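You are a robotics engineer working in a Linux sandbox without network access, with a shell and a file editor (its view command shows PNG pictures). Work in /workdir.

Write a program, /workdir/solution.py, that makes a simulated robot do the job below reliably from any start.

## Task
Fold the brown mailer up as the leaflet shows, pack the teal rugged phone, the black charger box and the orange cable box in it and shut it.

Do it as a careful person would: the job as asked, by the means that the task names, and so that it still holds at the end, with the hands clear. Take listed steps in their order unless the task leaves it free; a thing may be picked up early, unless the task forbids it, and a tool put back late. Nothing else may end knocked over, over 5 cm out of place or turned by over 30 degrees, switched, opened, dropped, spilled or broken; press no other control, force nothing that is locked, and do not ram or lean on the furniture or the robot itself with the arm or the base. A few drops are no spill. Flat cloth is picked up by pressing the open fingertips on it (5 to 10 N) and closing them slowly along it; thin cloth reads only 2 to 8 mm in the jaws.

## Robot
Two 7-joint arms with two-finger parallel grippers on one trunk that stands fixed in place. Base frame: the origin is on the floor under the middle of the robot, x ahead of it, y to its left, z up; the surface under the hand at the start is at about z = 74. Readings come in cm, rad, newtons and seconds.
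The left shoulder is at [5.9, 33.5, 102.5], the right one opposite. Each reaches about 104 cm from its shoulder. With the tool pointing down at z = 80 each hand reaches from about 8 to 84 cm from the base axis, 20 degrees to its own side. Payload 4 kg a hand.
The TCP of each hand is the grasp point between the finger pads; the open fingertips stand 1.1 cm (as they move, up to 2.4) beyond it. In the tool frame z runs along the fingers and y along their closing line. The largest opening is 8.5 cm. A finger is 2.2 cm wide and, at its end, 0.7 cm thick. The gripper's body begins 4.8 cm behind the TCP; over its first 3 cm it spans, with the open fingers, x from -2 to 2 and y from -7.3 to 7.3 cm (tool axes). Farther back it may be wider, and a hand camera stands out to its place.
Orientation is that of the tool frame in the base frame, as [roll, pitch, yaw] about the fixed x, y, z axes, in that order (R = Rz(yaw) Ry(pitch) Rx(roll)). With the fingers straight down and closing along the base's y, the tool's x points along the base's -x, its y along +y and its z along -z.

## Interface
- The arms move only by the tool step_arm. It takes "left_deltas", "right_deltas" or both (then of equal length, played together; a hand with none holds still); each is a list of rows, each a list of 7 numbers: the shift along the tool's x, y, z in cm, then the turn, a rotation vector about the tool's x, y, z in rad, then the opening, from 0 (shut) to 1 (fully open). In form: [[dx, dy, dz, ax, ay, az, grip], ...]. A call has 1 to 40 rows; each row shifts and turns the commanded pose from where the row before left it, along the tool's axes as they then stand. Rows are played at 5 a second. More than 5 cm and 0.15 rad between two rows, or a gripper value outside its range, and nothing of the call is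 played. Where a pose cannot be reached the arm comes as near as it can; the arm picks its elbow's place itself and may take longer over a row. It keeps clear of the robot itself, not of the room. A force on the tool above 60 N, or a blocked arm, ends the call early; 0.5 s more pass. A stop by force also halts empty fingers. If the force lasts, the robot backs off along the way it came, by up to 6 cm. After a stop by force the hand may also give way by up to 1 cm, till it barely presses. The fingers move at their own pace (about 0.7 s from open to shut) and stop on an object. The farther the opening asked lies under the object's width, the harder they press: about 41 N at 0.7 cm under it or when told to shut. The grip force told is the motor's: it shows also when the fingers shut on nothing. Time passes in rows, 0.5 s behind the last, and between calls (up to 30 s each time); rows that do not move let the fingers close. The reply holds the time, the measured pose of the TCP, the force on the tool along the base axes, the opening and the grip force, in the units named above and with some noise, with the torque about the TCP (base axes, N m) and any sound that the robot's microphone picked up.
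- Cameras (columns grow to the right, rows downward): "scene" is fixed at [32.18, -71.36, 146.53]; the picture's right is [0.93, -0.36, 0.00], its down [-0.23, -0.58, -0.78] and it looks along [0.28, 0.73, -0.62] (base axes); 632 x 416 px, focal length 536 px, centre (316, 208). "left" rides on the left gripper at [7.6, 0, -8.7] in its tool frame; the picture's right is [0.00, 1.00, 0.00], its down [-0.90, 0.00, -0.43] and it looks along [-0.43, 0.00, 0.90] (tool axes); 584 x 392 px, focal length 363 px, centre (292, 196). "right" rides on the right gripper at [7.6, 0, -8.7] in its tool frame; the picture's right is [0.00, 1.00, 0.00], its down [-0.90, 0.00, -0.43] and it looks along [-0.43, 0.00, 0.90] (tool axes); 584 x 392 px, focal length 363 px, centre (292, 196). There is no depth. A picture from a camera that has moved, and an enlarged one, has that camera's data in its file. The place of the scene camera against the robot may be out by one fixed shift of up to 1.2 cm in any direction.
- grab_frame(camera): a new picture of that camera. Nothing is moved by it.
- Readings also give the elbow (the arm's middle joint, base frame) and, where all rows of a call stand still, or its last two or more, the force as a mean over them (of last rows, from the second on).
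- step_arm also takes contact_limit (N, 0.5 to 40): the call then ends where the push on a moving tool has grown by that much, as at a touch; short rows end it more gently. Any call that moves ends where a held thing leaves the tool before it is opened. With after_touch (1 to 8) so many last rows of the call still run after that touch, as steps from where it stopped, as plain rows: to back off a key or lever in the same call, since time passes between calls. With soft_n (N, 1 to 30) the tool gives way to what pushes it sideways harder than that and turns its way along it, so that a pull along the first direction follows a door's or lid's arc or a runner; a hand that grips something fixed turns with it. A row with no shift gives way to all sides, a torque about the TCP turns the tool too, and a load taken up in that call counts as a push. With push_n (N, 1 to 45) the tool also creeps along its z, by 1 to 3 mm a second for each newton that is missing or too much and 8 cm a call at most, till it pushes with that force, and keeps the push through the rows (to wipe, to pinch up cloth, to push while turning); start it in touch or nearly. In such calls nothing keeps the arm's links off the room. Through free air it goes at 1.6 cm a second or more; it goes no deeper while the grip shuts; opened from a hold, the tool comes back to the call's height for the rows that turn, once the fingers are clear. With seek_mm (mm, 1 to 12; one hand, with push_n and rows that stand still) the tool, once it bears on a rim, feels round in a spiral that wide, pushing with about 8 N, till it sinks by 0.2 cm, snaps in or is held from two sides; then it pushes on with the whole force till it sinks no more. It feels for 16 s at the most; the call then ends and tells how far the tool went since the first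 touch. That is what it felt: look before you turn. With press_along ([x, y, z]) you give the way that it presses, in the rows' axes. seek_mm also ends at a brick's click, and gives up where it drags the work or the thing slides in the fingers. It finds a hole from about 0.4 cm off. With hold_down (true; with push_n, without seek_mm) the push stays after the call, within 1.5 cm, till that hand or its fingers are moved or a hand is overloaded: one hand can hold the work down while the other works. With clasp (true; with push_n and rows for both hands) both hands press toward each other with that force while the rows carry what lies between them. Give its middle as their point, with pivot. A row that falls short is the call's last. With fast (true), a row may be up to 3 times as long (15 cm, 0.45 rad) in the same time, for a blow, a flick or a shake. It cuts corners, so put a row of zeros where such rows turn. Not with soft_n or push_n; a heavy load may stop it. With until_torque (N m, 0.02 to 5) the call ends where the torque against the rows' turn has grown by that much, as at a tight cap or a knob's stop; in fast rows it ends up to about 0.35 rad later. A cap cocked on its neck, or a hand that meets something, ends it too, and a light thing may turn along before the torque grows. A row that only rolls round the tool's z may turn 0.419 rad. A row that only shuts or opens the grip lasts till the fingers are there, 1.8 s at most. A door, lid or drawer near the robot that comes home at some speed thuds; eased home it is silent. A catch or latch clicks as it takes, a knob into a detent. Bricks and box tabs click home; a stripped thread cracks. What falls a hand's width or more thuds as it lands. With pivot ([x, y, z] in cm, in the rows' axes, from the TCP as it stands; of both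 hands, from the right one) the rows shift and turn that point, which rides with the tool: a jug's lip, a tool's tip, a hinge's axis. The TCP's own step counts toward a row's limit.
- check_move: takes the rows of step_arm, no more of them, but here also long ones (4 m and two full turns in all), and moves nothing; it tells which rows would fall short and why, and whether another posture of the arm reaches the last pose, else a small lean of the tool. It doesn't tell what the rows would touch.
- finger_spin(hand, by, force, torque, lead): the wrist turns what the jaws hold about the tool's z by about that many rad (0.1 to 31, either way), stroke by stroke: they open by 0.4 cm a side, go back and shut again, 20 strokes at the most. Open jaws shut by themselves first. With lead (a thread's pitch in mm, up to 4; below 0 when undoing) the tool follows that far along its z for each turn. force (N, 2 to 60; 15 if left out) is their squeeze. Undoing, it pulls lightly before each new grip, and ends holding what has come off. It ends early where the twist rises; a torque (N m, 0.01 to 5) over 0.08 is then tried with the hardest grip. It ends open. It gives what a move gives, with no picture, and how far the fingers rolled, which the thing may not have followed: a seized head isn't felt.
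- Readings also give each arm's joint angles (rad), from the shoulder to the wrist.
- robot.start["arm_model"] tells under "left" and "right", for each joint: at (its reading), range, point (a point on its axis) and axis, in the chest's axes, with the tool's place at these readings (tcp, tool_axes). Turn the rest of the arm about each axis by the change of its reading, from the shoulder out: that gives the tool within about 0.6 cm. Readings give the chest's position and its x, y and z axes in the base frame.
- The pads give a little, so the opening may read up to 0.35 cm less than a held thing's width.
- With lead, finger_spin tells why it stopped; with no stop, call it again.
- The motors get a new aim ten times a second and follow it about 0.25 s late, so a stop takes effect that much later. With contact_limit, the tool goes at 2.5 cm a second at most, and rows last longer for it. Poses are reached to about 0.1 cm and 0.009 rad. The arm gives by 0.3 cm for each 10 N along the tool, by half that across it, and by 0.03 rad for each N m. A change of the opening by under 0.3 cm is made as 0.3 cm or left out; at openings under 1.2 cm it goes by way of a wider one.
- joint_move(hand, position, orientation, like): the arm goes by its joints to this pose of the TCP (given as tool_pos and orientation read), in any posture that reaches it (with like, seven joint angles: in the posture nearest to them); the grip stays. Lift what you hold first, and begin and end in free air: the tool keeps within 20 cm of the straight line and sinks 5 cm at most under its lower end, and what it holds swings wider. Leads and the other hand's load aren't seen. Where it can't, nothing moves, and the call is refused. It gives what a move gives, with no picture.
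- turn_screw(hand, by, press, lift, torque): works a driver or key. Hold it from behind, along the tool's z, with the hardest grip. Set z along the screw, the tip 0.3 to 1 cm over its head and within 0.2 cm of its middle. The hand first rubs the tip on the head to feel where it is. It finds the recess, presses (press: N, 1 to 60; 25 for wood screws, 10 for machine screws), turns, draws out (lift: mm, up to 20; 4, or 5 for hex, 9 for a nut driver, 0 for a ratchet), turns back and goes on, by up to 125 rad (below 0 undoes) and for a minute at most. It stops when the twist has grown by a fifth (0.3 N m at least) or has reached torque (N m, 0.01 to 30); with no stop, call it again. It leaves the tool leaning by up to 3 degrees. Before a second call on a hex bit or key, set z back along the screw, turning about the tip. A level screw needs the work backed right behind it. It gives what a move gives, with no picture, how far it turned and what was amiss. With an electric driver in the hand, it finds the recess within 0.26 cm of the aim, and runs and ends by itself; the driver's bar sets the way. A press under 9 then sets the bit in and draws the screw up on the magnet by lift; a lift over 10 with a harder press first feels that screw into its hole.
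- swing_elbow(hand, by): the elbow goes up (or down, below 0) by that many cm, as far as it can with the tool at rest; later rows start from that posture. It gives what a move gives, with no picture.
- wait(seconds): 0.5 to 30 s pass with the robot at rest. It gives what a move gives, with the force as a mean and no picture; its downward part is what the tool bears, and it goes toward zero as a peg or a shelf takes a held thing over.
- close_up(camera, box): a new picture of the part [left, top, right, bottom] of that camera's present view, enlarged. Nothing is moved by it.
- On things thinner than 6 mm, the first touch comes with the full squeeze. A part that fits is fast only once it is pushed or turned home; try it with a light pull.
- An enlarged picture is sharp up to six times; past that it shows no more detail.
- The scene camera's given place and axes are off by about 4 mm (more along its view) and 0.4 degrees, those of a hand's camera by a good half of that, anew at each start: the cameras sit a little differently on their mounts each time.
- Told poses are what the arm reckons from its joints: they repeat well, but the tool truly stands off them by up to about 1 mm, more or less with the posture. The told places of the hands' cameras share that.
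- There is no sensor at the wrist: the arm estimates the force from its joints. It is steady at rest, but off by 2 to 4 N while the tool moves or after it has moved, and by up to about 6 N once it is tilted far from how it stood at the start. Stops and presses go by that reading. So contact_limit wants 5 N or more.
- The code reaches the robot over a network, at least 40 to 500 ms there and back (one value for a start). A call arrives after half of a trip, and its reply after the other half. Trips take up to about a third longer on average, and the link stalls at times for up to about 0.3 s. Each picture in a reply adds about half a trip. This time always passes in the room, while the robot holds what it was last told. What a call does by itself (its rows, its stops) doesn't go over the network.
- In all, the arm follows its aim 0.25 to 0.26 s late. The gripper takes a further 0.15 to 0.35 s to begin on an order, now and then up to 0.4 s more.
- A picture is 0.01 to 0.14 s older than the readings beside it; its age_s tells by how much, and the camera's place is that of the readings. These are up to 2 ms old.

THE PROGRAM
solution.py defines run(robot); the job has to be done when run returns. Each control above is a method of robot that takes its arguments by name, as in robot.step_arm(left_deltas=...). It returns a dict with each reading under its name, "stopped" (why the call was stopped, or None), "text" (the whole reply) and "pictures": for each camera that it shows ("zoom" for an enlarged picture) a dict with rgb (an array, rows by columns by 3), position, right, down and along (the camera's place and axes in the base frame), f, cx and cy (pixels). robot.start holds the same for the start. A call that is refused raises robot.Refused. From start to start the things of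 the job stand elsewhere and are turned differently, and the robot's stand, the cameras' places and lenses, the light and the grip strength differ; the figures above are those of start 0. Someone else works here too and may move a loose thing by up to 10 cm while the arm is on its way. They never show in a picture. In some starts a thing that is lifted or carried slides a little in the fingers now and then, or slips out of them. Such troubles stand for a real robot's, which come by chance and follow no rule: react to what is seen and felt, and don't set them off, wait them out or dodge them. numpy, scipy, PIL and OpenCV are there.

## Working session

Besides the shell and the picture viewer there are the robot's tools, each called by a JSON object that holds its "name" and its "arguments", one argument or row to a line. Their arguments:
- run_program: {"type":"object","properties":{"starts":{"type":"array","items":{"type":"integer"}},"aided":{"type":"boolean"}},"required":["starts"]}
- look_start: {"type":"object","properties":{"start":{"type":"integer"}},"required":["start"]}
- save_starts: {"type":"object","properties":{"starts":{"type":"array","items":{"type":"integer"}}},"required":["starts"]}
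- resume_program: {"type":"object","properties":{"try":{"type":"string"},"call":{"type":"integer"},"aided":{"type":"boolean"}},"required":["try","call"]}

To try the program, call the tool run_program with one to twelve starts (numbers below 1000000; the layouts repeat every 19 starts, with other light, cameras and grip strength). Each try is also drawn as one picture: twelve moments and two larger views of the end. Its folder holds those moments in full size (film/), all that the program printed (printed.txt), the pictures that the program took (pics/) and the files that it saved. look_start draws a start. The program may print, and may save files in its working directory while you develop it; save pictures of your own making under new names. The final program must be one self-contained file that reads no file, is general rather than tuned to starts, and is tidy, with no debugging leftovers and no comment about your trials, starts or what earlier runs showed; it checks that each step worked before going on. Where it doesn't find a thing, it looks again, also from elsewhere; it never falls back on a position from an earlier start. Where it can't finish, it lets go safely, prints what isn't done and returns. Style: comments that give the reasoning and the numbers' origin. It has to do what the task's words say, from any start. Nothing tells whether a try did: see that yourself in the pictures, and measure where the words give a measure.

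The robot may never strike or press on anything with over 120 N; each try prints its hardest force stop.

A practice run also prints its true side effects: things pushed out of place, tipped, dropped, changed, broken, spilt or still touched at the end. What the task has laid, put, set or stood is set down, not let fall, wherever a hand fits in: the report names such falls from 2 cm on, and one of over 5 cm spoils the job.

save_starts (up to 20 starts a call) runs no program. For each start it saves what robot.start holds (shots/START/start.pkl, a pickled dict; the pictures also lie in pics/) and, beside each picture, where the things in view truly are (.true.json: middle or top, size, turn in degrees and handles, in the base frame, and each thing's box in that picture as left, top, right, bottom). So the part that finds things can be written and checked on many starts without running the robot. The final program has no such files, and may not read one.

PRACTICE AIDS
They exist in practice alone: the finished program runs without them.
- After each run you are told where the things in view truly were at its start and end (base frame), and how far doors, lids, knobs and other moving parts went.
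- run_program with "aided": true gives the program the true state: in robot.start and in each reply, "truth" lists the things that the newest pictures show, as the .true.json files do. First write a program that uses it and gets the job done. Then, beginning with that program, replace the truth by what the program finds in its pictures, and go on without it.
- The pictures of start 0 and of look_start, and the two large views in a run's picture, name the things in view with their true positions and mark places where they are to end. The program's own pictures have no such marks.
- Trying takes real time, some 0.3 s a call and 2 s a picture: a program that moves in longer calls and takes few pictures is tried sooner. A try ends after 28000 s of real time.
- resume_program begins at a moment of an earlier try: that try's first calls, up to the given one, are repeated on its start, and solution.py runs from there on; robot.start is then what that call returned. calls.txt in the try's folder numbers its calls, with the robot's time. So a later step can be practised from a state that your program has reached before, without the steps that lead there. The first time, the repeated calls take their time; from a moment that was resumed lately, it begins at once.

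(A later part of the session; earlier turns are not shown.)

```bash
cd /workdir && ls && cat dev/lib.py && cat dev/kin.py
```

```text
dev
dry.py
log.jsonl
mont.py
ortho.py
pics
runs
shots
solution.py
start0
import numpy as np, cv2
from scipy.spatial.transform import Rotation as Rot
np.set_printoptions(precision=2,suppress=True,linewidth=200)
A=lambda *v: np.array(v,float)
def unit(v):
    v=np.asarray(v,float); return v/np.linalg.norm(v)
def rot(axis,deg): return Rot.from_rotvec(unit(axis)*np.radians(deg)).as_matrix()
def ori(z,x):
    z=unit(z); x=np.asarray(x,float); x=unit(x-z*(x@z)); return np.column_stack([x,np.cross(z,x),z])
def reach(g):
    return np.sqrt(5.75**2-(g*8.5/2-0.57)**2)-3.3
SH={'left inner wall':'Li','left wall top':'Lt','left outer wall':'Lo','right inner wall':'Ri','right wall top':'Rt','right outer wall':'Ro','front wall':'F','back wall':'B','lid':'lid','tuck flap':'tuck','left front ear':'Lfe','left back ear':'Lbe','right front ear':'Rfe','right back ear':'Rbe','left lid wing':'Lw','right lid wing':'Rw'}
class Bot:
    def __init__(s,robot):
        s.robot=robot; s.mute=[]; s.r=robot.start; s.cmd={}; s.g={}; s.n=0
        for h in('left','right'): s.sync(h); s.g[h]=min(1,max(0,s.r[h+'_gripper_width']/8.5))
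        s.o=A(0,0,74); s.M=np.eye(3); s.T={}; s.take(s.r)
        if 'scene' not in (s.r.get('pictures') or {}): s.scene=s.call('grab_frame',camera='scene')['pictures']['scene']
    def take(s,r):
        s.fresh=set()
        for t in r.get('truth',[]): s.T[t['name']]=t; s.fresh.add(t['name'])
    def frame(s,x,y,yaw): s.o=A(x,y,74); s.M=rot((0,0,1),yaw)
    def true_frame(s):
        t=s.T['brown mailer']; s.frame(t['centre'][0],t['centre'][1],t['yaw'])
    def meas(s,h): return A(*s.r[h+'_tool_pos']),Rot.from_euler('xyz',s.r[h+'_orientation']).as_matrix()
    def sync(s,h): s.cmd[h]=s.meas(h)
    def P(s,tip,R,g=0,off=(0,0,0)):
        """pose of TCP in base frame from tip place in mailer frame; off: point in the tool frame relative to the tip middle"""
        Rw=s.M@R
        return (s.o+s.M@A(*tip)-Rw@(A(0,0,reach(g))+A(*off)),Rw,g)
    def tip(s,h,cmd=False):
        p,R=s.cmd[h] if cmd else s.meas(h); return s.M.T@(p+R[:,2]*reach(s.r[h+'_gripper_width']/8.5)-s.o)
    def F(s,h): return s.M.T@A(*s.r[h+'_ft_force'])
    def call(s,name,**k):
        r=getattr(s.robot,name)(**k); s.n+=1; s.take(r)
        if name in('step_arm','joint_move'):
            import json; open('log.jsonl','a').write(json.dumps([name,k,{x:r[x] for x in r if x.endswith(('joint angles','tool_pos','orientation','stopped'))}])+'\n')
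        if 'left_tool_pos' in r: s.r=r
        return r
    def go(s,left=None,right=None,v=4.5,w=.14,hold=0,**k):
        W={h:(x if isinstance(x,list) else [x]) for h,x in(('left',left),('right',right)) if x is not None}
        m=max(len(x) for x in W.values())
        for h in W: W[h]=W[h]+[W[h][-1]]*(m-len(W[h]))
        cur={h:s.cmd[h] for h in W}; rows={h:[] for h in W}; poses={h:[] for h in W}
        for i in range(m):
            d={h:(W[h][i][0]-cur[h][0],Rot.from_matrix(cur[h][1].T@W[h][i][1]).as_rotvec()) for h in W}
            n=max(int(max(np.linalg.norm(a)/v,np.linalg.norm(b)/w)-1e-6)+1 for a,b in d.values())
            for h in W:
                p,R=cur[h]; a,b=d[h]
                for j in range(n):
                    rows[h].append([float(x) for x in (*(R.T@a/n),*(b/n),W[h][i][2])]); p=p+a/n; R=R@Rot.from_rotvec(b/n).as_matrix(); poses[h].append((p,R))
                cur[h]=(p,R)
        for h in W:
            rows[h]+=[[0]*6+[rows[h][-1][6]]]*hold; poses[h]+=[poses[h][-1]]*hold
        N=len(next(iter(rows.values())))
        for a in range(0,N,40):
            r=s.call('step_arm',**{h+'_deltas':rows[h][a:a+40] for h in W},**k)
            for h in W: s.cmd[h]=poses[h][min(a+40,N)-1]; s.g[h]=rows[h][min(a+40,N)-1][6]
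            notes=[l for l in r['text'].split('\n') if not l.startswith(('t:','left_','right_','chest','left joints','right joints'))]
            notes=[l[:150] for l in notes if 'as much as was asked' not in l and not l.startswith('stops so far')]
            if notes: print('   NOTE',s.n,notes)
            if r['stopped'] or 'push_n' in k or any('reach' in l for l in notes):
                for h in W: s.sync(h)
                if r['stopped']: return False
        return True
    def shift(s,h,d,g=None,**k):
        p,R=s.cmd[h]; return s.go(**{h:(p+s.M@A(*d),R,s.g[h] if g is None else g)},**k)
    def press(s,h,n,rows=3,**k):
        r=s.call('step_arm',**{h+'_deltas':[[0]*6+[s.g[h]]]*rows},push_n=n,press_along=[float(x) for x in s.cmd[h][1].T@A(0,0,-1)],**k); s.sync(h); return r
    def pad(s,pt,R,g,out):
        """pose that puts the tip edge of the pad on the side `out` at pt"""
        sg=np.sign(R[:,1]@A(*out)); return s.P(pt,R,g,off=(0,sg*g*4.25,0))
    def pin(s,h,xy,R,g=0,n=25):
        s.go(**{h:s.P((*xy,1.2),R,g)})
        s.shift(h,(0,0,-1.5),v=.25,contact_limit=6)
        s.press(h,n,hold_down=True)
    def rep(s,tag='',hands=('left','right')):
        a=' '.join(f"{v}={s.T['brown mailer '+k]['now']:.0f}" for k,v in SH.items() if v not in s.mute and 'brown mailer '+k in s.fresh and abs(s.T['brown mailer '+k]['now'])>0.5)
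        m=s.T.get('brown mailer')
        mm='' if m is None else f"M{s.M.T@(A(*m['centre'])-s.o)} {m['yaw']:.0f}/{m['tilt']:.0f}"
        print(f"#{s.n} {tag}",*[f"{h[0].upper()}{s.tip(h)} F{np.round(s.F(h),1)}" for h in hands],mm,a)
    def snap(s,pt=(0,0,3),span=40,cam='scene'):
        c=s.robot.start['pictures']['scene'] if not hasattr(s,'scene') else s.scene
        d=s.o+s.M@A(*pt)-c['position']; z=d@c['along']; u=c['cx']+c['f']*(d@c['right'])/z; v=c['cy']+c['f']*(d@c['down'])/z
        w=c['f']*span/z/2; h=w*416/632
        u=np.clip(u,w,632-w); v=np.clip(v,h,416-h)
        return s.call('close_up',camera='scene',box=[int(u-w),int(v-h),int(u+w),int(v+h)])
class Hinge:
    """a crease: point o on it, u = direction of the flat panel, n = its inner normal"""
    def __init__(s,o,u,n=(0,0,1)): s.o=A(*o); s.u=unit(u); s.n=unit(n)
    def dir(s,th): t=np.radians(th); return s.u*np.cos(t)+s.n*np.sin(t)
    def nor(s,th): return s.dir(th+90)
    def at(s,th,r,d=.15): return s.o+s.dir(th)*r-s.nor(th)*d
def lift(b,h,H,L,cam,g=.6,tilt=.12,pre=1.0,top=40):
    R=ori(A(0,0,-1)-tilt*H.u,cam); P=lambda p:b.pad(p,R,g,H.u)
    e=H.o*A(1,1,0)+H.u*L
    b.go(**{h:[P(e+H.u*.8+A(0,0,3)),P(e+H.u*.7+A(0,0,.6))]})
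    b.shift(h,(0,0,-1.2),v=.2,contact_limit=5)
    z0=.6+(b.cmd[h][0]-P(e+A(0,0,.6))[0])[2]
    path=[P(e-H.u*pre+A(0,0,z0))]*2
    for t in (3,6,10,15,22,30,40):
        if t<=top: path.append(P(H.o*A(1,1,0)+H.dir(t)*(L-pre)+A(0,0,z0+pre*np.sin(np.radians(t))*.6)))
    b.go(**{h:path},v=.6)
    return R
UP=A(0,0,1); SIDE={'left':-1,'right':1}
def swing(z):
    ax=np.cross(-UP,z); n=np.linalg.norm(ax)
    return np.zeros(3) if n<1e-9 else ax/n*np.arctan2(n,-z[2])
def away(h,p): return np.arctan2(p[1]+SIDE[h]*33.5,p[0]-6)
def heading(R):
    x=Rot.from_rotvec(-swing(R[:,2])).apply(R[:,0]); return np.arctan2(x[1],x[0])
def near(a,ref): return ref+(a-ref+np.pi)%(2*np.pi)-np.pi
def turn_path(b,h,a,c):
    """poses from a to c, turning the way that keeps the camera off the shoulder"""
    h0=near(heading(a[1]),away(h,a[0])); h1=near(heading(c[1]),away(h,c[0]))
    if abs(h0-away(h,a[0]))>2.7: h0=near(h0,away(h,a[0])+SIDE[h]*b.r[h+'_joint angles'][6])
    s0,s1=swing(a[1][:,2]),swing(c[1][:,2])
    n=int(max(np.linalg.norm(c[0]-a[0])/4.5,(abs(h1-h0)+np.linalg.norm(s1-s0))/.14))+1; out=[]
    for t in np.arange(1,n+1)/n:
        k=h0+t*(h1-h0)
        out.append((a[0]+t*(c[0]-a[0]),Rot.from_rotvec(s0+t*(s1-s0)).as_matrix()@ori(-UP,(np.cos(k),np.sin(k),0)),c[2]))
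    return out
def via(b,h,*poses):
    a=b.cmd[h]; out=[]
    for c in poses: out+=turn_path(b,h,a,c); a=c
    return out
def above(b,h,dz,g=None):
    return (b.cmd[h][0]+UP*dz,b.cmd[h][1],b.g[h] if g is None else g)
def lift(b,h,H,L,cam,g=.6,tilt=.12,pre=1.0,top=42):
    R=ori(A(0,0,-1)-tilt*H.u,cam); P=lambda p:b.pad(p,R,g,H.u)
    e=H.o*A(1,1,0)+H.u*L
    b.go(**{h:via(b,h,P(e+H.u*.8+A(0,0,9)),P(e+H.u*.7+A(0,0,.6)))})
    b.shift(h,(0,0,-1.2),v=.2,contact_limit=5)
    z0=.6+(b.cmd[h][0]-P(e+A(0,0,.6))[0])[2]
    b.go(**{h:P(e-H.u*pre+A(0,0,z0-.12))},v=.6)
    path=[P(H.o*A(1,1,0)+H.dir(t)*(L-pre)+A(0,0,z0+pre*np.sin(np.radians(t))*.6)) for t in (3,6,10,15,21,28,35,42) if t<=top]
    return R,path
def joints(b,h): print('   q',h,b.r[h+'_joint angles'],b.r[h+'_elbow'])
PARK=A(-0.9,0.5,-1.13,1.71,0.48,1.26,0.2)
def park(b,h):
    p,R,_,_=Arm(b.robot.start,h).fk(PARK)
    b.call('joint_move',hand=h,position=[float(x) for x in p],orientation=[float(x) for x in Rot.from_matrix(R).as_euler('xyz')],like=[float(x) for x in PARK]); b.sync(h)
    q=A(*b.r[h+'_joint angles'])
    if abs(q-PARK).max()>.05: print('PARK',q)
class Arm:
    def __init__(s,start,h):
        m=start['arm_model'][h]; C=A(*start['chest axes']).T; c=A(*start['chest position'])
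        s.q0=A(*m['at']); s.lo,s.hi=A(*m['range']).T
        s.pt=A(*m['point'])@C.T+c; s.ax=A(*m['axis'])@C.T; s.ax/=np.linalg.norm(s.ax,axis=1)[:,None]
        s.p=C@A(*m['tcp'])+c; s.R=Rot.from_matrix(C@A(*m['tool_axes']).T).as_matrix(); s.side=1 if h=='left' else -1
    def fk(s,q):
        turns=Rot.from_rotvec(s.ax*(q-s.q0)[:,None]).as_matrix(); R=np.eye(3); t=np.zeros(3); pts=[]; axs=[]
        for T,p,a in zip(turns,s.pt,s.ax):
            pts.append(R@p+t); axs.append(R@a); t=t+R@(p-T@p); R=R@T
        return R@s.p+t,R@s.R,A(*pts),A(*axs)
    def ik(s,q,pose,pull=None,n=30):
        q=A(*q)
        for i in range(n):
            p,R,pts,axs=s.fk(q); e=np.r_[(pose[0]-p)/30,Rot.from_matrix(pose[1]@R.T).as_rotvec()]
            if np.linalg.norm(e)<1e-3 and (pull is None or i>n-8): break
            J=np.vstack([np.cross(axs,p-pts).T/30,axs.T]); Ji=J.T@np.linalg.inv(J@J.T+1e-3*np.eye(6)); d=Ji@e
            if pull is not None and i<n-8: d+=(np.eye(7)-Ji@J)@((pull-q)*A(1,1,1,1,1,1,0))*.5
            q=np.clip(q+d*min(1,.4/max(1e-9,abs(d).max())),s.lo,s.hi)
        return q,np.linalg.norm(e)
```

```bash
cd /workdir && cat dev/steps.py && cat dev/e9.py && cat dev/e4.py
```

```text
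HAND={-1:'left',1:'right'}
def hold_R(s): return ori((-.35*s,0,-1),(s,0,0))
def pin(b,s,xy,R=None,other=None,n=32):
    h=HAND[s]; R=hold_R(s) if R is None else R
    p=b.P((*xy,.3),R)
    b.go(**{h:via(b,h,(p[0]-p[1][:,2]*11,p[1],0))},**(other or {}))
    b.pin(h,xy,R,n=n)
def unpin(b,s,to=(14,-3,16)):
    h=HAND[s]; p,R=b.cmd[h]
    b.go(**{h:[(p-R[:,2]*9,R,0),b.P((to[0]*s,to[1],to[2]),b.M.T@R)]}); b.sync(h)
def tip_against(b,pt,R,n,g=0,side=0):
    """fingers whose tip touches, at pt, a face with outward normal n"""
    return b.P(pt+R[:,0]*1.1*np.clip(n@R[:,0]*4,-1,1)+R[:,1]*.75*np.clip(n@R[:,1]*4,-1,1),R)
def front_wall(b,top=146):
    R2=ori((-0.32,0.12,-1),(-1,0,0)); g=.6
    H=Hinge((3.5,-5.91,.15),(0,-1,0))
    R,path=lift(b,'right',H,6.15,(-1,0,0))
    b.go(right=path); b.rep('42',['right'])
    b.go(right=[b.pad((3.5,-12.8,3.4),R,g,H.u),b.pad((7,-12.8,.7),R2,g,H.u)]); b.rep('off',['right']); b.true_frame()
    H.o[0]=7
    at=lambda t:b.pad(H.at(t,5.8)+R2[:,2]*1.0 if t<=90 else H.at(t,4.8),R2,g,H.u)
    b.go(right=[at(t) for t in (14,22,30,42,56,72,90,105,120,132,140,top)],hold=25); b.rep('top',['right'])
    b.go(right=[at(t) for t in (135,120,100,90)]+[b.pad((7,-7.2,5),R2,g,H.u),b.pad((8,-7.2,9),R2,g,H.u)]); b.rep('rel',['right'])
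def ear_pose(b,s,f,th,ph,be,g,d=2.8,r=3.0,pad=False):
    W=Hinge((9.48*s,5.91*f,.15),(0,f,0)); E=Hinge(W.at(th,r,0),(s,0,0),W.nor(th))
    be=np.radians(be); R=ori(-(np.cos(be)*E.dir(ph)+np.sin(be)*W.dir(th)),W.dir(th))
    return b.pad(E.at(ph,d),R,g,-E.nor(ph)) if pad else b.P(E.at(ph,d,0),R,g)
def back_wall(b,top=144):
    H=Hinge((9.48,8.6,.15),(1,0,0))
    R,path=lift(b,'right',H,5.32,(0,1,0)); b.rep('in',['right'])
    b.go(right=path); b.rep('ear',['right'])
    R2=b.M.T@ear_pose(b,1,1,0,75,30,0)[1]; g=.5
    at=lambda t:b.pad(H.at(t,5.0)+R2[:,2]*1.0,R2,g,H.u)
    b.go(right=[b.pad((15.6,8.6,3),R,g,H.u),b.pad((15.3,8.3,1.0),R2,g,H.u)]+[at(t) for t in (22,30,42,56,70)]); b.rep('up',['right'])
    b.go(right=[ear_pose(b,1,1,0,75,30,.3,3.8,pad=True),ear_pose(b,1,1,0,75,30,.2,pad=True)]); b.rep('slid',['right'])
    b.go(right=ear_pose(b,1,1,0,75,30,0),hold=3); b.rep('pinch',['right']); print(b.r['right_gripper_width'])
    unpin(b,-1,(24,-3,18))
    b.call('grab_frame',camera='scene')
    b.go(right=[ear_pose(b,1,1,t,p,30,0) for t,p in ((10,70),(20,62),(30,54),(45,42),(60,30),(75,18),(90,8),(105,-2),(120,-10),(135,-16),(top,-18))],hold=20); b.rep('top',['right'])
    joints(b,'right'); b.snap((0,0,5),50); b.rep()
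    b.go(right=[ear_pose(b,1,1,t,p,30,0) for t,p in ((130,-14),(115,-6),(100,0),(85,5))])
    b.go(right=ear_pose(b,1,1,85,5,30,.4),hold=2)
    b.go(right=ear_pose(b,1,1,85,5,30,.4,d=8,r=6))
    b.snap((0,0,5),50); b.rep('out',[])
def ears(b,s,top=160,more=1.2):
    h=HAND[s]
    for f in (1,-1):
        R=ori((-.65*s,.35,-1) if f>0 else (-.15*s,0,-1),(s,0,0)); E=Hinge((9.48*s,5.91*f,3.4),(s,0,0),(0,-f,0))
        at=lambda t,r=4.0:tip_against(b,E.at(t,r)+A(0,f*more*max(0,t-100)/60,0),R,-E.nor(t))
        b.go(**{h:via(b,h,b.P((19*s,6*f,9),R),b.P((17*s,9.5*f,3.4),R))+[at(-35)]+[at(t) for t in (0,20,40,60,80,100,120,140,152,top)]},hold=10); b.rep('ear',[h])
        e=at(112)
        b.go(**{h:[at(t) for t in (145,125,112)]+[(e[0]-e[1][:,2]*6,e[1],0)]})
    b.rep('ears',[])
def erect(b,s):
    h=HAND[s]; R=ori((-.15*s,0,-1),(s,0,0))
    b.go(**{h:[b.P(p,R) for p in ((7*s,-11,9),(7*s,-10.5,4.5),(7*s,-6.6,4.5),(7*s,-9,5),(12*s,-9,10))]}); b.rep('front up',[h])
    R=ori((-.7*s,-.1,-1),(s,0,0))
    b.go(**{h:[b.P(p,R) for p in ((19*s,0,13),(18*s,15,13),(12*s,15,13),(12*s,8,13),(12*s,5.5,13))]}); b.rep('back up',[h])
    b.go(**{h:[b.P(p,R) for p in ((12*s,8.5,13),(19*s,8.5,13))]}); b.snap((0,0,5),50); b.rep('erect',[])
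def side_lift(b,s):
    h=HAND[s]; H1=Hinge((9.83*s,0,.15),(s,0,0)); H2=Hinge((16.47*s,0,.15),(s,0,0)); g=.6
    R,path=lift(b,h,H2,6.28,(0,-1,0)); b.rep('in',[h])
    b.go(**{h:path}); b.rep('42',[h])
    b.go(**{h:[b.pad((23.6*s,0,3),R,g,H1.u),b.pad((23.6*s,0,.15),R,g,H1.u)]}); b.rep('off',[h])
    C=lambda t,p:H1.o+H1.dir(t)*6.64+H1.dir(t+p)*6.28-H1.nor(t+p)*.15
    at=lambda t,p,d=.9:b.pad(C(t,p)-H1.dir(t+p)*.3+R[:,2]*d,R,g,H1.u)
    b.go(**{h:[at(0,10),at(0,20),at(3,32),at(12,36),at(25,36)]}); b.rep('25',[h])
    b.go(**{h:[at(40,34),at(55,30,1.2),at(70,25,1.5),at(86,20,1.5)]}); b.rep('86',[h]); b.snap((8*s,0,5),40)
    b.go(**{h:[at(70,15,1.5),at(55,5,1.5),b.pad((21*s,0,9),R,g,H1.u),b.pad((22*s,0,13),R,g,H1.u)]}); b.rep('rel',[h])
def side_roll(b,s):
    h=HAND[s]; R=ori((0,.08,-1),(0,-1,0)); g=.73; inn=A(-s,0,0)
    P=lambda x,z,g=g:b.pad((x*s,-.3,z),R,g,inn)
    b.go(**{h:[P(22,13),P(21.5,7.5),P(19,7.5),P(17,9),P(14,10.5),P(10.8,11)]})
    b.go(**{h:[P(9.3,10.7),P(7.7,9.8),P(6.5,8.4),P(6,6.9)]})
    b.go(**{h:[P(6.1,5.5),P(6.3,4.2),P(6.4,3),P(6.4,1.8),P(6.4,.7)]}); b.rep('down',[h])
    for gg in (.5,.35,.25,.17,0):
        b.go(**{h:b.P((9.5*s,-.3,.7),R,gg)},hold=2); b.rep(f'shut {gg} {b.r[h+"_gripper_width"]} {b.r[h+"_finger_force"]}',[h])
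    b.go(**{h:b.P((9.5*s,-.3,.8),R,.3)},hold=2); b.rep('open',[h])
    b.go(**{h:b.P((9.5*s,-.3,12),R,.3)}); b.rep('out',[h])
def seat(b,s):
    h=HAND[s]; R=ori((0,.05,-1),(0,-1,0))
    b.go(**{h:via(b,h,b.P((9.45*s,-.5,12),R),b.P((9.45*s,-.5,7.6),R))})
    b.shift(h,(0,0,-1.6),v=.25,contact_limit=6); b.rep('touch',[h])
    for n in (12,20,30):
        r=b.press(h,n); b.rep(f"{n} {r.get('heard')}",[h])
    b.go(**{h:[b.P((9.45*s,-.5,10),R),b.P((22*s,-5,16),R)]}); b.sync(h)
def pack(b,h,name,to,cam):
    b.call('grab_frame',camera='scene'); t=b.T[name]; print(name in b.fresh,t['centre'],t['yaw']); w,l,H=t['size']; c=A(*t['centre']); a=np.radians(t['yaw']+90); x=A(np.cos(a),np.sin(a),0)
    aw=away(h,c); x=x*np.sign(x@A(np.cos(aw),np.sin(aw),0))
    R=ori(-UP,x); g=min(1,(w+2)/8.5); gw=w/8.5; dz=max(H-1.1,.8)
    at=lambda z,g:(A(c[0],c[1],74+z+reach(gw)),R,g)
    b.go(**{h:via(b,h,at(14,g),at(dz,g))}); b.go(**{h:at(dz,(w-1)/8.5)},hold=4); print(name,b.r[h+'_gripper_width'],b.r[h+'_finger_force'])
    g=b.g[h]; R2=ori(-UP,cam); F0=b.F(h)
    b.go(**{h:at(dz+3,g)},hold=4); print('weight',F0,b.F(h))
    put=lambda z,d=(0,0):(b.P((to[0]+d[0],to[1]+d[1],z+dz),R2,gw)[0],b.M@R2,g)
    b.go(**{h:via(b,h,at(dz+8.5,g),put(8.5,(23*SIDE[h]-to[0],-5)),put(8.5,(0,-4)),put(7,(0,-1.5)),put(3.5),put(to[2]+.8))}); b.rep('in',[h])
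    b.shift(h,(0,0,-1.4),v=.2,contact_limit=6); b.rep('down',[h])
    b.shift(h,(0,0,.1),g=(w+.6)/8.5,hold=4); b.shift(h,(0,0,5),v=2); b.shift(h,(0,-1.5,3)); b.shift(h,(0,-4,2)); b.rep('up',[h])
    b.shift(h,(24*SIDE[h],0,1)); b.call('grab_frame',camera='scene'); t=b.T[name]; print(b.M.T@(A(*t['centre'])-b.o),t['yaw'],t['tilt'])
def lid(b):
    B=b.T['brown mailer back wall']['now']; L=b.T['brown mailer lid']['now']
    return Hinge(Hinge((0,5.91,.15),(0,1,0)).at(B,6.3,0),(0,1,0)),B+L
def wing(b,s,top=150,hold=15):
    h=HAND[s]; o=HAND[-s]; H,a=lid(b); u=H.dir(a); n=H.nor(a)
    R=R0=ori(-u+A(.15*s,0,0),(-s,0,0)); at=lambda r,g:b.P(H.at(a,r,0)+A(-1*s,0,0),R0,g)
    b.go(**{o:via(b,o,b.P((-18*s,4,28),R,.7),at(20,.7))+[at(10.3,.7)]}); b.go(**{o:at(10.3,0)},hold=4); b.rep(f'hold {b.r[o+"_gripper_width"]}',[o])
    W=Hinge(H.at(a,7,0)+A(8.7*s,0,0),(s,0,0),n); R=ori((-s,.1,-.7),(s,0,0))
    P=lambda t,r=4.:b.P(W.at(t,r,.15)-W.nor(t)*.75*abs(W.nor(t)@R[:,1]),R)
    b.go(**{h:via(b,h,b.P(W.at(-25,12)+A(0,0,4),R))+[P(t) for t in (-35,0,20,40,60,80,100,120,135,top)]},hold=hold); b.rep('top',[h,o]); b.snap((0,0,10),50); joints(b,h)
    b.go(**{h:[P(t) for t in (135,115,95)]+[b.P(W.at(95,4)+A(17*s,0,8),R)]})
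    b.go(**{o:at(10.3,.4)},hold=2); b.go(**{o:[at(20,.4),b.P((-18*s,4,28),b.M.T@b.cmd[o][1],.4)]}); park(b,h); park(b,o); b.snap((0,0,10),50); b.rep('wing',[])
def flap_pose(b,s,a,th,g,r=3.2,x=6.3,be=80):
    H=Hinge((0,5.95,6.45),(0,1,0)); F=Hinge(H.at(a,11.44,0),H.dir(a),H.nor(a)); be=np.radians(be)
    R=ori(-(np.cos(be)*F.dir(th)+np.sin(be)*A(s,0,0)),-F.dir(th))
    return b.P(F.at(th,r,0)+A(x*s,0,0),R,g)
def backstop(b):
    R=ori((.72,-.28,-.65),(0,1,0))
    b.go(left=via(b,'left',b.P((-20,9,14),R),b.P((-10,9,5),R))+[b.P((-4.5,8,3),R),b.P((-4.5,7.3,3),R)]); b.rep('stop',['left'])
def flap(b,a,top=103):
    h='right'; P=lambda *x,**k:flap_pose(b,1,*x,**k)
    b.go(right=via(b,h,P(a,0,.7,r=4,x=16))+[P(a,0,.7)]); b.go(right=P(a,0,0),hold=4); b.rep(f'hold {b.r[h+"_gripper_width"]}',[h])
    b.go(right=[P(a+(122-a)*t/top,t,0) for t in np.linspace(0,top,9)[1:]],hold=5); b.rep('top'); joints(b,h); b.snap((0,0,10),50)
    b.go(right=[P(103,55,0)]); b.go(right=P(103,55,.3),hold=2); b.go(right=[P(103,55,.3,r=3,x=15),P(90,0,.3,r=4,x=20)]); park(b,h); b.snap((0,0,10),50); b.rep('flap',[])
def shut(b):
    H=Hinge((-3,5.95,6.45),(0,1,0)); R=ori((-.2,.2,-1),(1,0,0)); g=.85; h='right'
    def at(al,th,r=4.2):
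        a=180-al; F=Hinge(H.at(a,11.44,0),H.dir(a),H.nor(a)); return b.pad(F.at(th,r),R,g,(0,-1,0))
    al=77; th=55
    p=at(al,th); b.go(right=via(b,h,(p[0]+A(0,-12,6),p[1],g),(p[0]+UP*4,p[1],g))+[p]); b.rep('touch',[h])
    b.go(right=[at(a,t) for a,t in ((65,60),(55,62),(45,66),(38,75))],v=1.5); b.rep('38',[h])
    b.go(right=[at(a,t) for a,t in ((35,90),(33,100),(31,109))],v=1); b.rep('31',[h]); b.snap((0,0,8),40)
    b.go(right=[at(a,t) for a,t in ((27,109),(23,108))],v=.6); b.rep('23',[h]); b.snap((0,0,8),40)
    Q=lambda y,z,R=R:b.pad((-3,y,z),R,g,(0,-1,0))
    b.go(right=[Q(-5.6,6.6),Q(-6.4,6.5)],v=.6); b.rep('off',[h])
    for z in (5.9,5.4,5.1): b.go(right=Q(-6.5,z),v=.4); b.rep(z,[h])
    b.go(right=Q(-6.5,9),v=1); b.rep('up',[h]); b.snap((0,0,8),40)
    R=ori((-.2,0,-1),(1,0,0))
    b.go(right=[b.P((-2,-4,11),R,0),b.P((0,-4,9.5),R)]); b.shift(h,(0,0,-3.5),v=.4,contact_limit=10); b.rep('press',[h]); b.press(h,15,rows=35); b.rep('held',[h])
    b.shift(h,(0,0,3),v=.4); b.rep('rel',[h]); b.go(right=b.P((18,-4,15),R),left=b.P((-20,10,14),b.M.T@b.cmd['left'][1])); b.call('wait',seconds=10); b.snap((0,0,5),40); b.rep('end',[])
def run(robot):
    b=Bot(robot); b.call('grab_frame',camera='scene'); b.true_frame()
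    b.mute='Li Lt Lo Ro B F Lfe Lbe Rfe Rbe Ri Rt'.split(); b.T.setdefault('brown mailer tuck flap',dict(now=50))
    backstop(b); flap(b,81); b.true_frame()
    b.T['brown mailer lid']=b.T.get('brown mailer lid',dict(now=12)); b.T['brown mailer lid']['now']=180-90-(90-13) if 'brown mailer lid' not in b.fresh else b.T['brown mailer lid']['now']
    shut(b)
def run(robot):
    b=Bot(robot); b.true_frame()
    pin(b,-1,(-1,3),other=dict(right=via(b,'right',b.P((3.5,-13,10),ori((0,0,-1),(-1,0,0)),.6)))); b.true_frame(); b.rep('pin')
    front_wall(b); b.true_frame(); back_wall(b)
    b.true_frame(); pin(b,-1,(-3,-1)); b.true_frame(); b.rep('pin')
    ears(b,1)
    unpin(b,-1,(19,0,12))
    b.true_frame(); pin(b,1,(3,-1)); b.true_frame(); b.rep('pin')
    ears(b,-1)
    erect(b,-1); b.true_frame(); side_lift(b,-1); b.true_frame(); side_roll(b,-1)
```

```bash
cd /workdir && cat dry.py && cat dev/last.sh dev/mk.sh mont.py
```

```text
"""kinematic dry run of solution.py: hand-hand clearance, wrist reach, lowest point"""
import sys,pickle,numpy as np,importlib.util
from scipy.spatial import cKDTree
from scipy.spatial.transform import Rotation as Rot
exec(open('dev/lib.py').read()); exec(open('dev/kin.py').read())
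def reach(g): return np.sqrt(5.75**2-(g*8.5/2-0.57)**2)-3.3
def box(x0,x1,y0,y1,z0,z1,st=1.0):
    f=lambda a,b:np.linspace(a,b,max(2,int(abs(b-a)/st)+2)); return np.stack(np.meshgrid(f(x0,x1),f(y0,y1),f(z0,z1)),-1).reshape(-1,3)
_c={}
def cloud(g):
    g=round(g,1)
    if g in _c: return _c[g]
    t=reach(g); w=g*4.25; P=[]
    for s in(-1,1):
        P+=[box(-1.1,1.1,s*w,s*(w+.75),t-3.75,t),box(-1.95,1.95,s*w,s*(w+3.1),t-5.6,t-4.6),box(-1.95,1.95,0,s*(6+1.3*g),-7.5,-5.0)]
    a=np.linspace(0,6.28,20)
    for z in np.arange(-31,-6.5,1.5): r=3.75 if z>-11 else 4.6; P.append(np.c_[r*np.cos(a),r*np.sin(a),z+0*a])
    P+=[box(6.2,9,-1.4,1.4,-10.2,-7.2),box(4,8.5,-4.5,4.5,-20,-14,1.5),box(-6.5,-4,-2.5,2.5,-16,-11,1.5)]
    _c[g]=np.vstack(P); return _c[g]
class Fake:
    class Refused(Exception): pass
    def __init__(s,x,y,yaw):
        s.start=pickle.load(open('shots/16/start.pkl','rb')); s.n=0; s.t=0
        s.truth=[dict(name='brown mailer',centre=[x,y,74.1],yaw=yaw,tilt=0)]; s.start['truth']=s.truth
        s.arm={h:Arm(s.start,h) for h in('left','right')}; s.q={h:(PARK.copy() if "park" in sys.argv else s.arm[h].q0.copy()) for h in s.arm}
        for h in s.arm: p,R,_,_=s.arm[h].fk(s.q[h]); s.start[h+"_tool_pos"]=list(p); s.start[h+"_orientation"]=list(Rot.from_matrix(R).as_euler("xyz")); s.start[h+"_joint angles"]=list(s.q[h])
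        s.truth+=[dict(name='brown mailer back wall',now=89),dict(name='brown mailer lid',now=-8)]
        s.P={h:[np.array(s.start[h+'_tool_pos']),Rot.from_euler('xyz',s.start[h+'_orientation']).as_matrix(),1.] for h in('left','right')}
    def pts(s,h): p,R,g=s.P[h]; return p+cloud(g)@R.T
    def reply(s,stopped=None):
        r=dict(s.start); r.update(text='',stopped=stopped,truth=s.truth,t=s.t)
        for h,(p,R,g) in s.P.items(): r[h+'_tool_pos']=list(p); r[h+'_orientation']=list(Rot.from_matrix(R).as_euler('xyz')); r[h+'_gripper_width']=max(.36,g*8.5); r[h+'_mean force']=[0,0,0]; r[h+'_joint angles']=list(np.round(s.q[h],2))
        return r
    def step_arm(s,left_deltas=None,right_deltas=None,**k):
        s.n+=1; D={h:d for h,d in(('left',left_deltas),('right',right_deltas)) if d}; dm=99; wr={h:[99,0] for h in D}; low=99; st=None; err=0; mar={h:(9,0) for h in D}; am=99; jump=0
        for i in range(len(next(iter(D.values())))):
            s.t+=.2
            for h,d in D.items():
                p,R,g=s.P[h]; row=np.array(d[i]); s.P[h]=[p+R@row[:3],R@Rot.from_rotvec(row[3:6]).as_matrix(),row[6]]
                p,R,g=s.P[h]; w=np.linalg.norm(p-30.9*R[:,2]-[5.9,33.5 if h=='left' else -33.5,102.5]); wr[h]=[min(wr[h][0],w),max(wr[h][1],w)]
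                q,e=s.arm[h].ik(s.q[h],(p,R)); jump=max(jump,abs(q-s.q[h]).max()); s.q[h]=q; err=max(err,e); m=np.minimum(q-s.arm[h].lo,s.arm[h].hi-q); mar[h]=min(mar[h],(m.min(),m.argmin()+1))
                low=min(low,s.pts(h)[np.abs(cloud(g)[:,2]-reach(g))>4,2].min()-74)
                if 'contact_limit' in k and s.pts(h)[:,2].min()<74.05: st='touch'
            dm=min(dm,cKDTree(s.pts('left')).query(s.pts('right'),distance_upper_bound=8)[0].min())
            am=min(am,s.gap())
            if st: break
        s.t+=.8; bad=[]
        if dm<2.5: bad.append(f'hands {dm:.1f}')
        if low<1.2: bad.append(f'low {low:.1f}')
        if err>3e-3: bad.append(f'SHORT {err:.3f}')
        if am<12: bad.append(f'arms {am:.1f}')
        if jump>.6: bad.append(f'jump {jump:.1f}')
        for h,(a,c) in mar.items():
            if a<.1: bad.append(f'{h} j{c} {a:.2f}')
        if bad: sys.stderr.write(f'call {s.n} t={s.t:.0f} {[f.f_code.co_name for f in stack()][2:5]}: {bad}\n')
        return s.reply(st)
    def gap(s):
        P=[]
        for h in s.arm:
            p,R,pts,_=s.arm[h].fk(s.q[h]); k=[pts[1],pts[3],pts[5],p-R[:,2]*14]; P.append(np.vstack([np.linspace(a,c,12) for a,c in zip(k,k[1:])]))
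        return cKDTree(P[0]).query(P[1])[0].min()
    def joint_move(s,hand,position,orientation,like):
        s.n+=1; s.t+=3; h=hand; R=Rot.from_euler('xyz',orientation).as_matrix(); q,e=s.arm[h].ik(like,(A(*position),R)); q0=s.q[h]; p0=s.P[h][0]; dev=0; sink=0; am=99; xm=0
        for t in np.linspace(0,1,21):
            s.q[h]=q0+t*(q-q0); p=s.arm[h].fk(s.q[h])[0]; dev=max(dev,np.linalg.norm(p-np.linspace(p0,position,30),axis=1).min()); sink=max(sink,min(p0[2],position[2])-p[2]); am=min(am,s.gap())
        s.P[h][:2]=A(*position),R
        if dev>8 or sink>2 or am<12 or e>3e-3: sys.stderr.write(f'call {s.n} joint_move {h} {[f.f_code.co_name for f in stack()][1:4]} dev {dev:.0f} sink {sink:.0f} arms {am:.0f} from {q0}\n')
        return s.reply()
    def wait(s,seconds): s.n+=1; s.t+=seconds; return s.reply()
    def grab_frame(s,**k): return s.reply()
    close_up=grab_frame
def stack():
    f=sys._getframe(2); o=[]
    while f: o.append(f); f=f.f_back
    return o
if __name__=='__main__':
    import io,contextlib
    sp=importlib.util.spec_from_file_location('sol','solution.py'); m=importlib.util.module_from_spec(sp); sp.loader.exec_module(m)
    f=Fake(*[float(a) for a in sys.argv[1:4]])
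    with contextlib.redirect_stdout(io.StringIO()): m.run(f)
    print('time',round(f.t),'calls',f.n)
#!/bin/bash
cd /workdir; date; d=$(ls -dt runs/* | head -1); echo $d; python3 mont.py ${1:-3} ${2:-0.8} $(ls $d/pics/*.png | grep -v /000_)
#!/bin/bash
cd /workdir/dev; cat "$@" > ../solution.py
import sys
from PIL import Image, ImageDraw
def mont(files,out,cols=3,scale=1):
    ims=[Image.open(f).convert('RGB') for f in files]
    w=int(max(i.width for i in ims)*scale);h=int(max(i.height for i in ims)*scale)
    W=Image.new('RGB',(w*cols,h*((len(ims)+cols-1)//cols)))
    for k,(im,f) in enumerate(zip(ims,files)):
        im=im.resize((int(im.width*scale),int(im.height*scale)),Image.LANCZOS)
        ImageDraw.Draw(im).text((3,3),f.split('/')[-1],fill=(255,0,0))
        W.paste(im,((k%cols)*w,(k//cols)*h))
    W.save(out)
if __name__=='__main__':
    mont(sys.argv[3:],'/tmp/m.png',int(sys.argv[1]),float(sys.argv[2]))
```

View /workdir/start0/pics/000_scene.png

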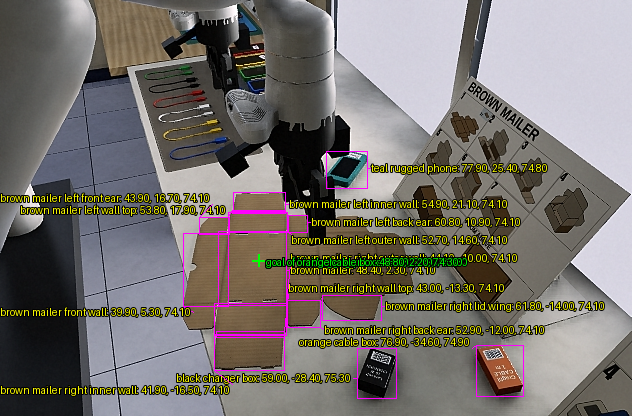

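```bash
cd /workdir && ls runs | tail -8; ls runs/029_start16/pics | tail; python3 mont.py 2 0.9 $(ls runs/029_start16/pics/*zoom*.png | tail -4); python3 dry.py 48 0 -90 park; python3 dry.py 43.5 0 -90 park
```

```text
023_start16
024_start16
025_start16
026_start16
027_start16
028_start16
029_start16
030_start16
213_scene.json
213_scene.png
222_zoom.json
222_zoom.png
229_zoom.json
229_zoom.png
233_zoom.json
233_zoom.png
240_zoom.json
240_zoom.png
time 73 calls 23
time 73 calls 23
```

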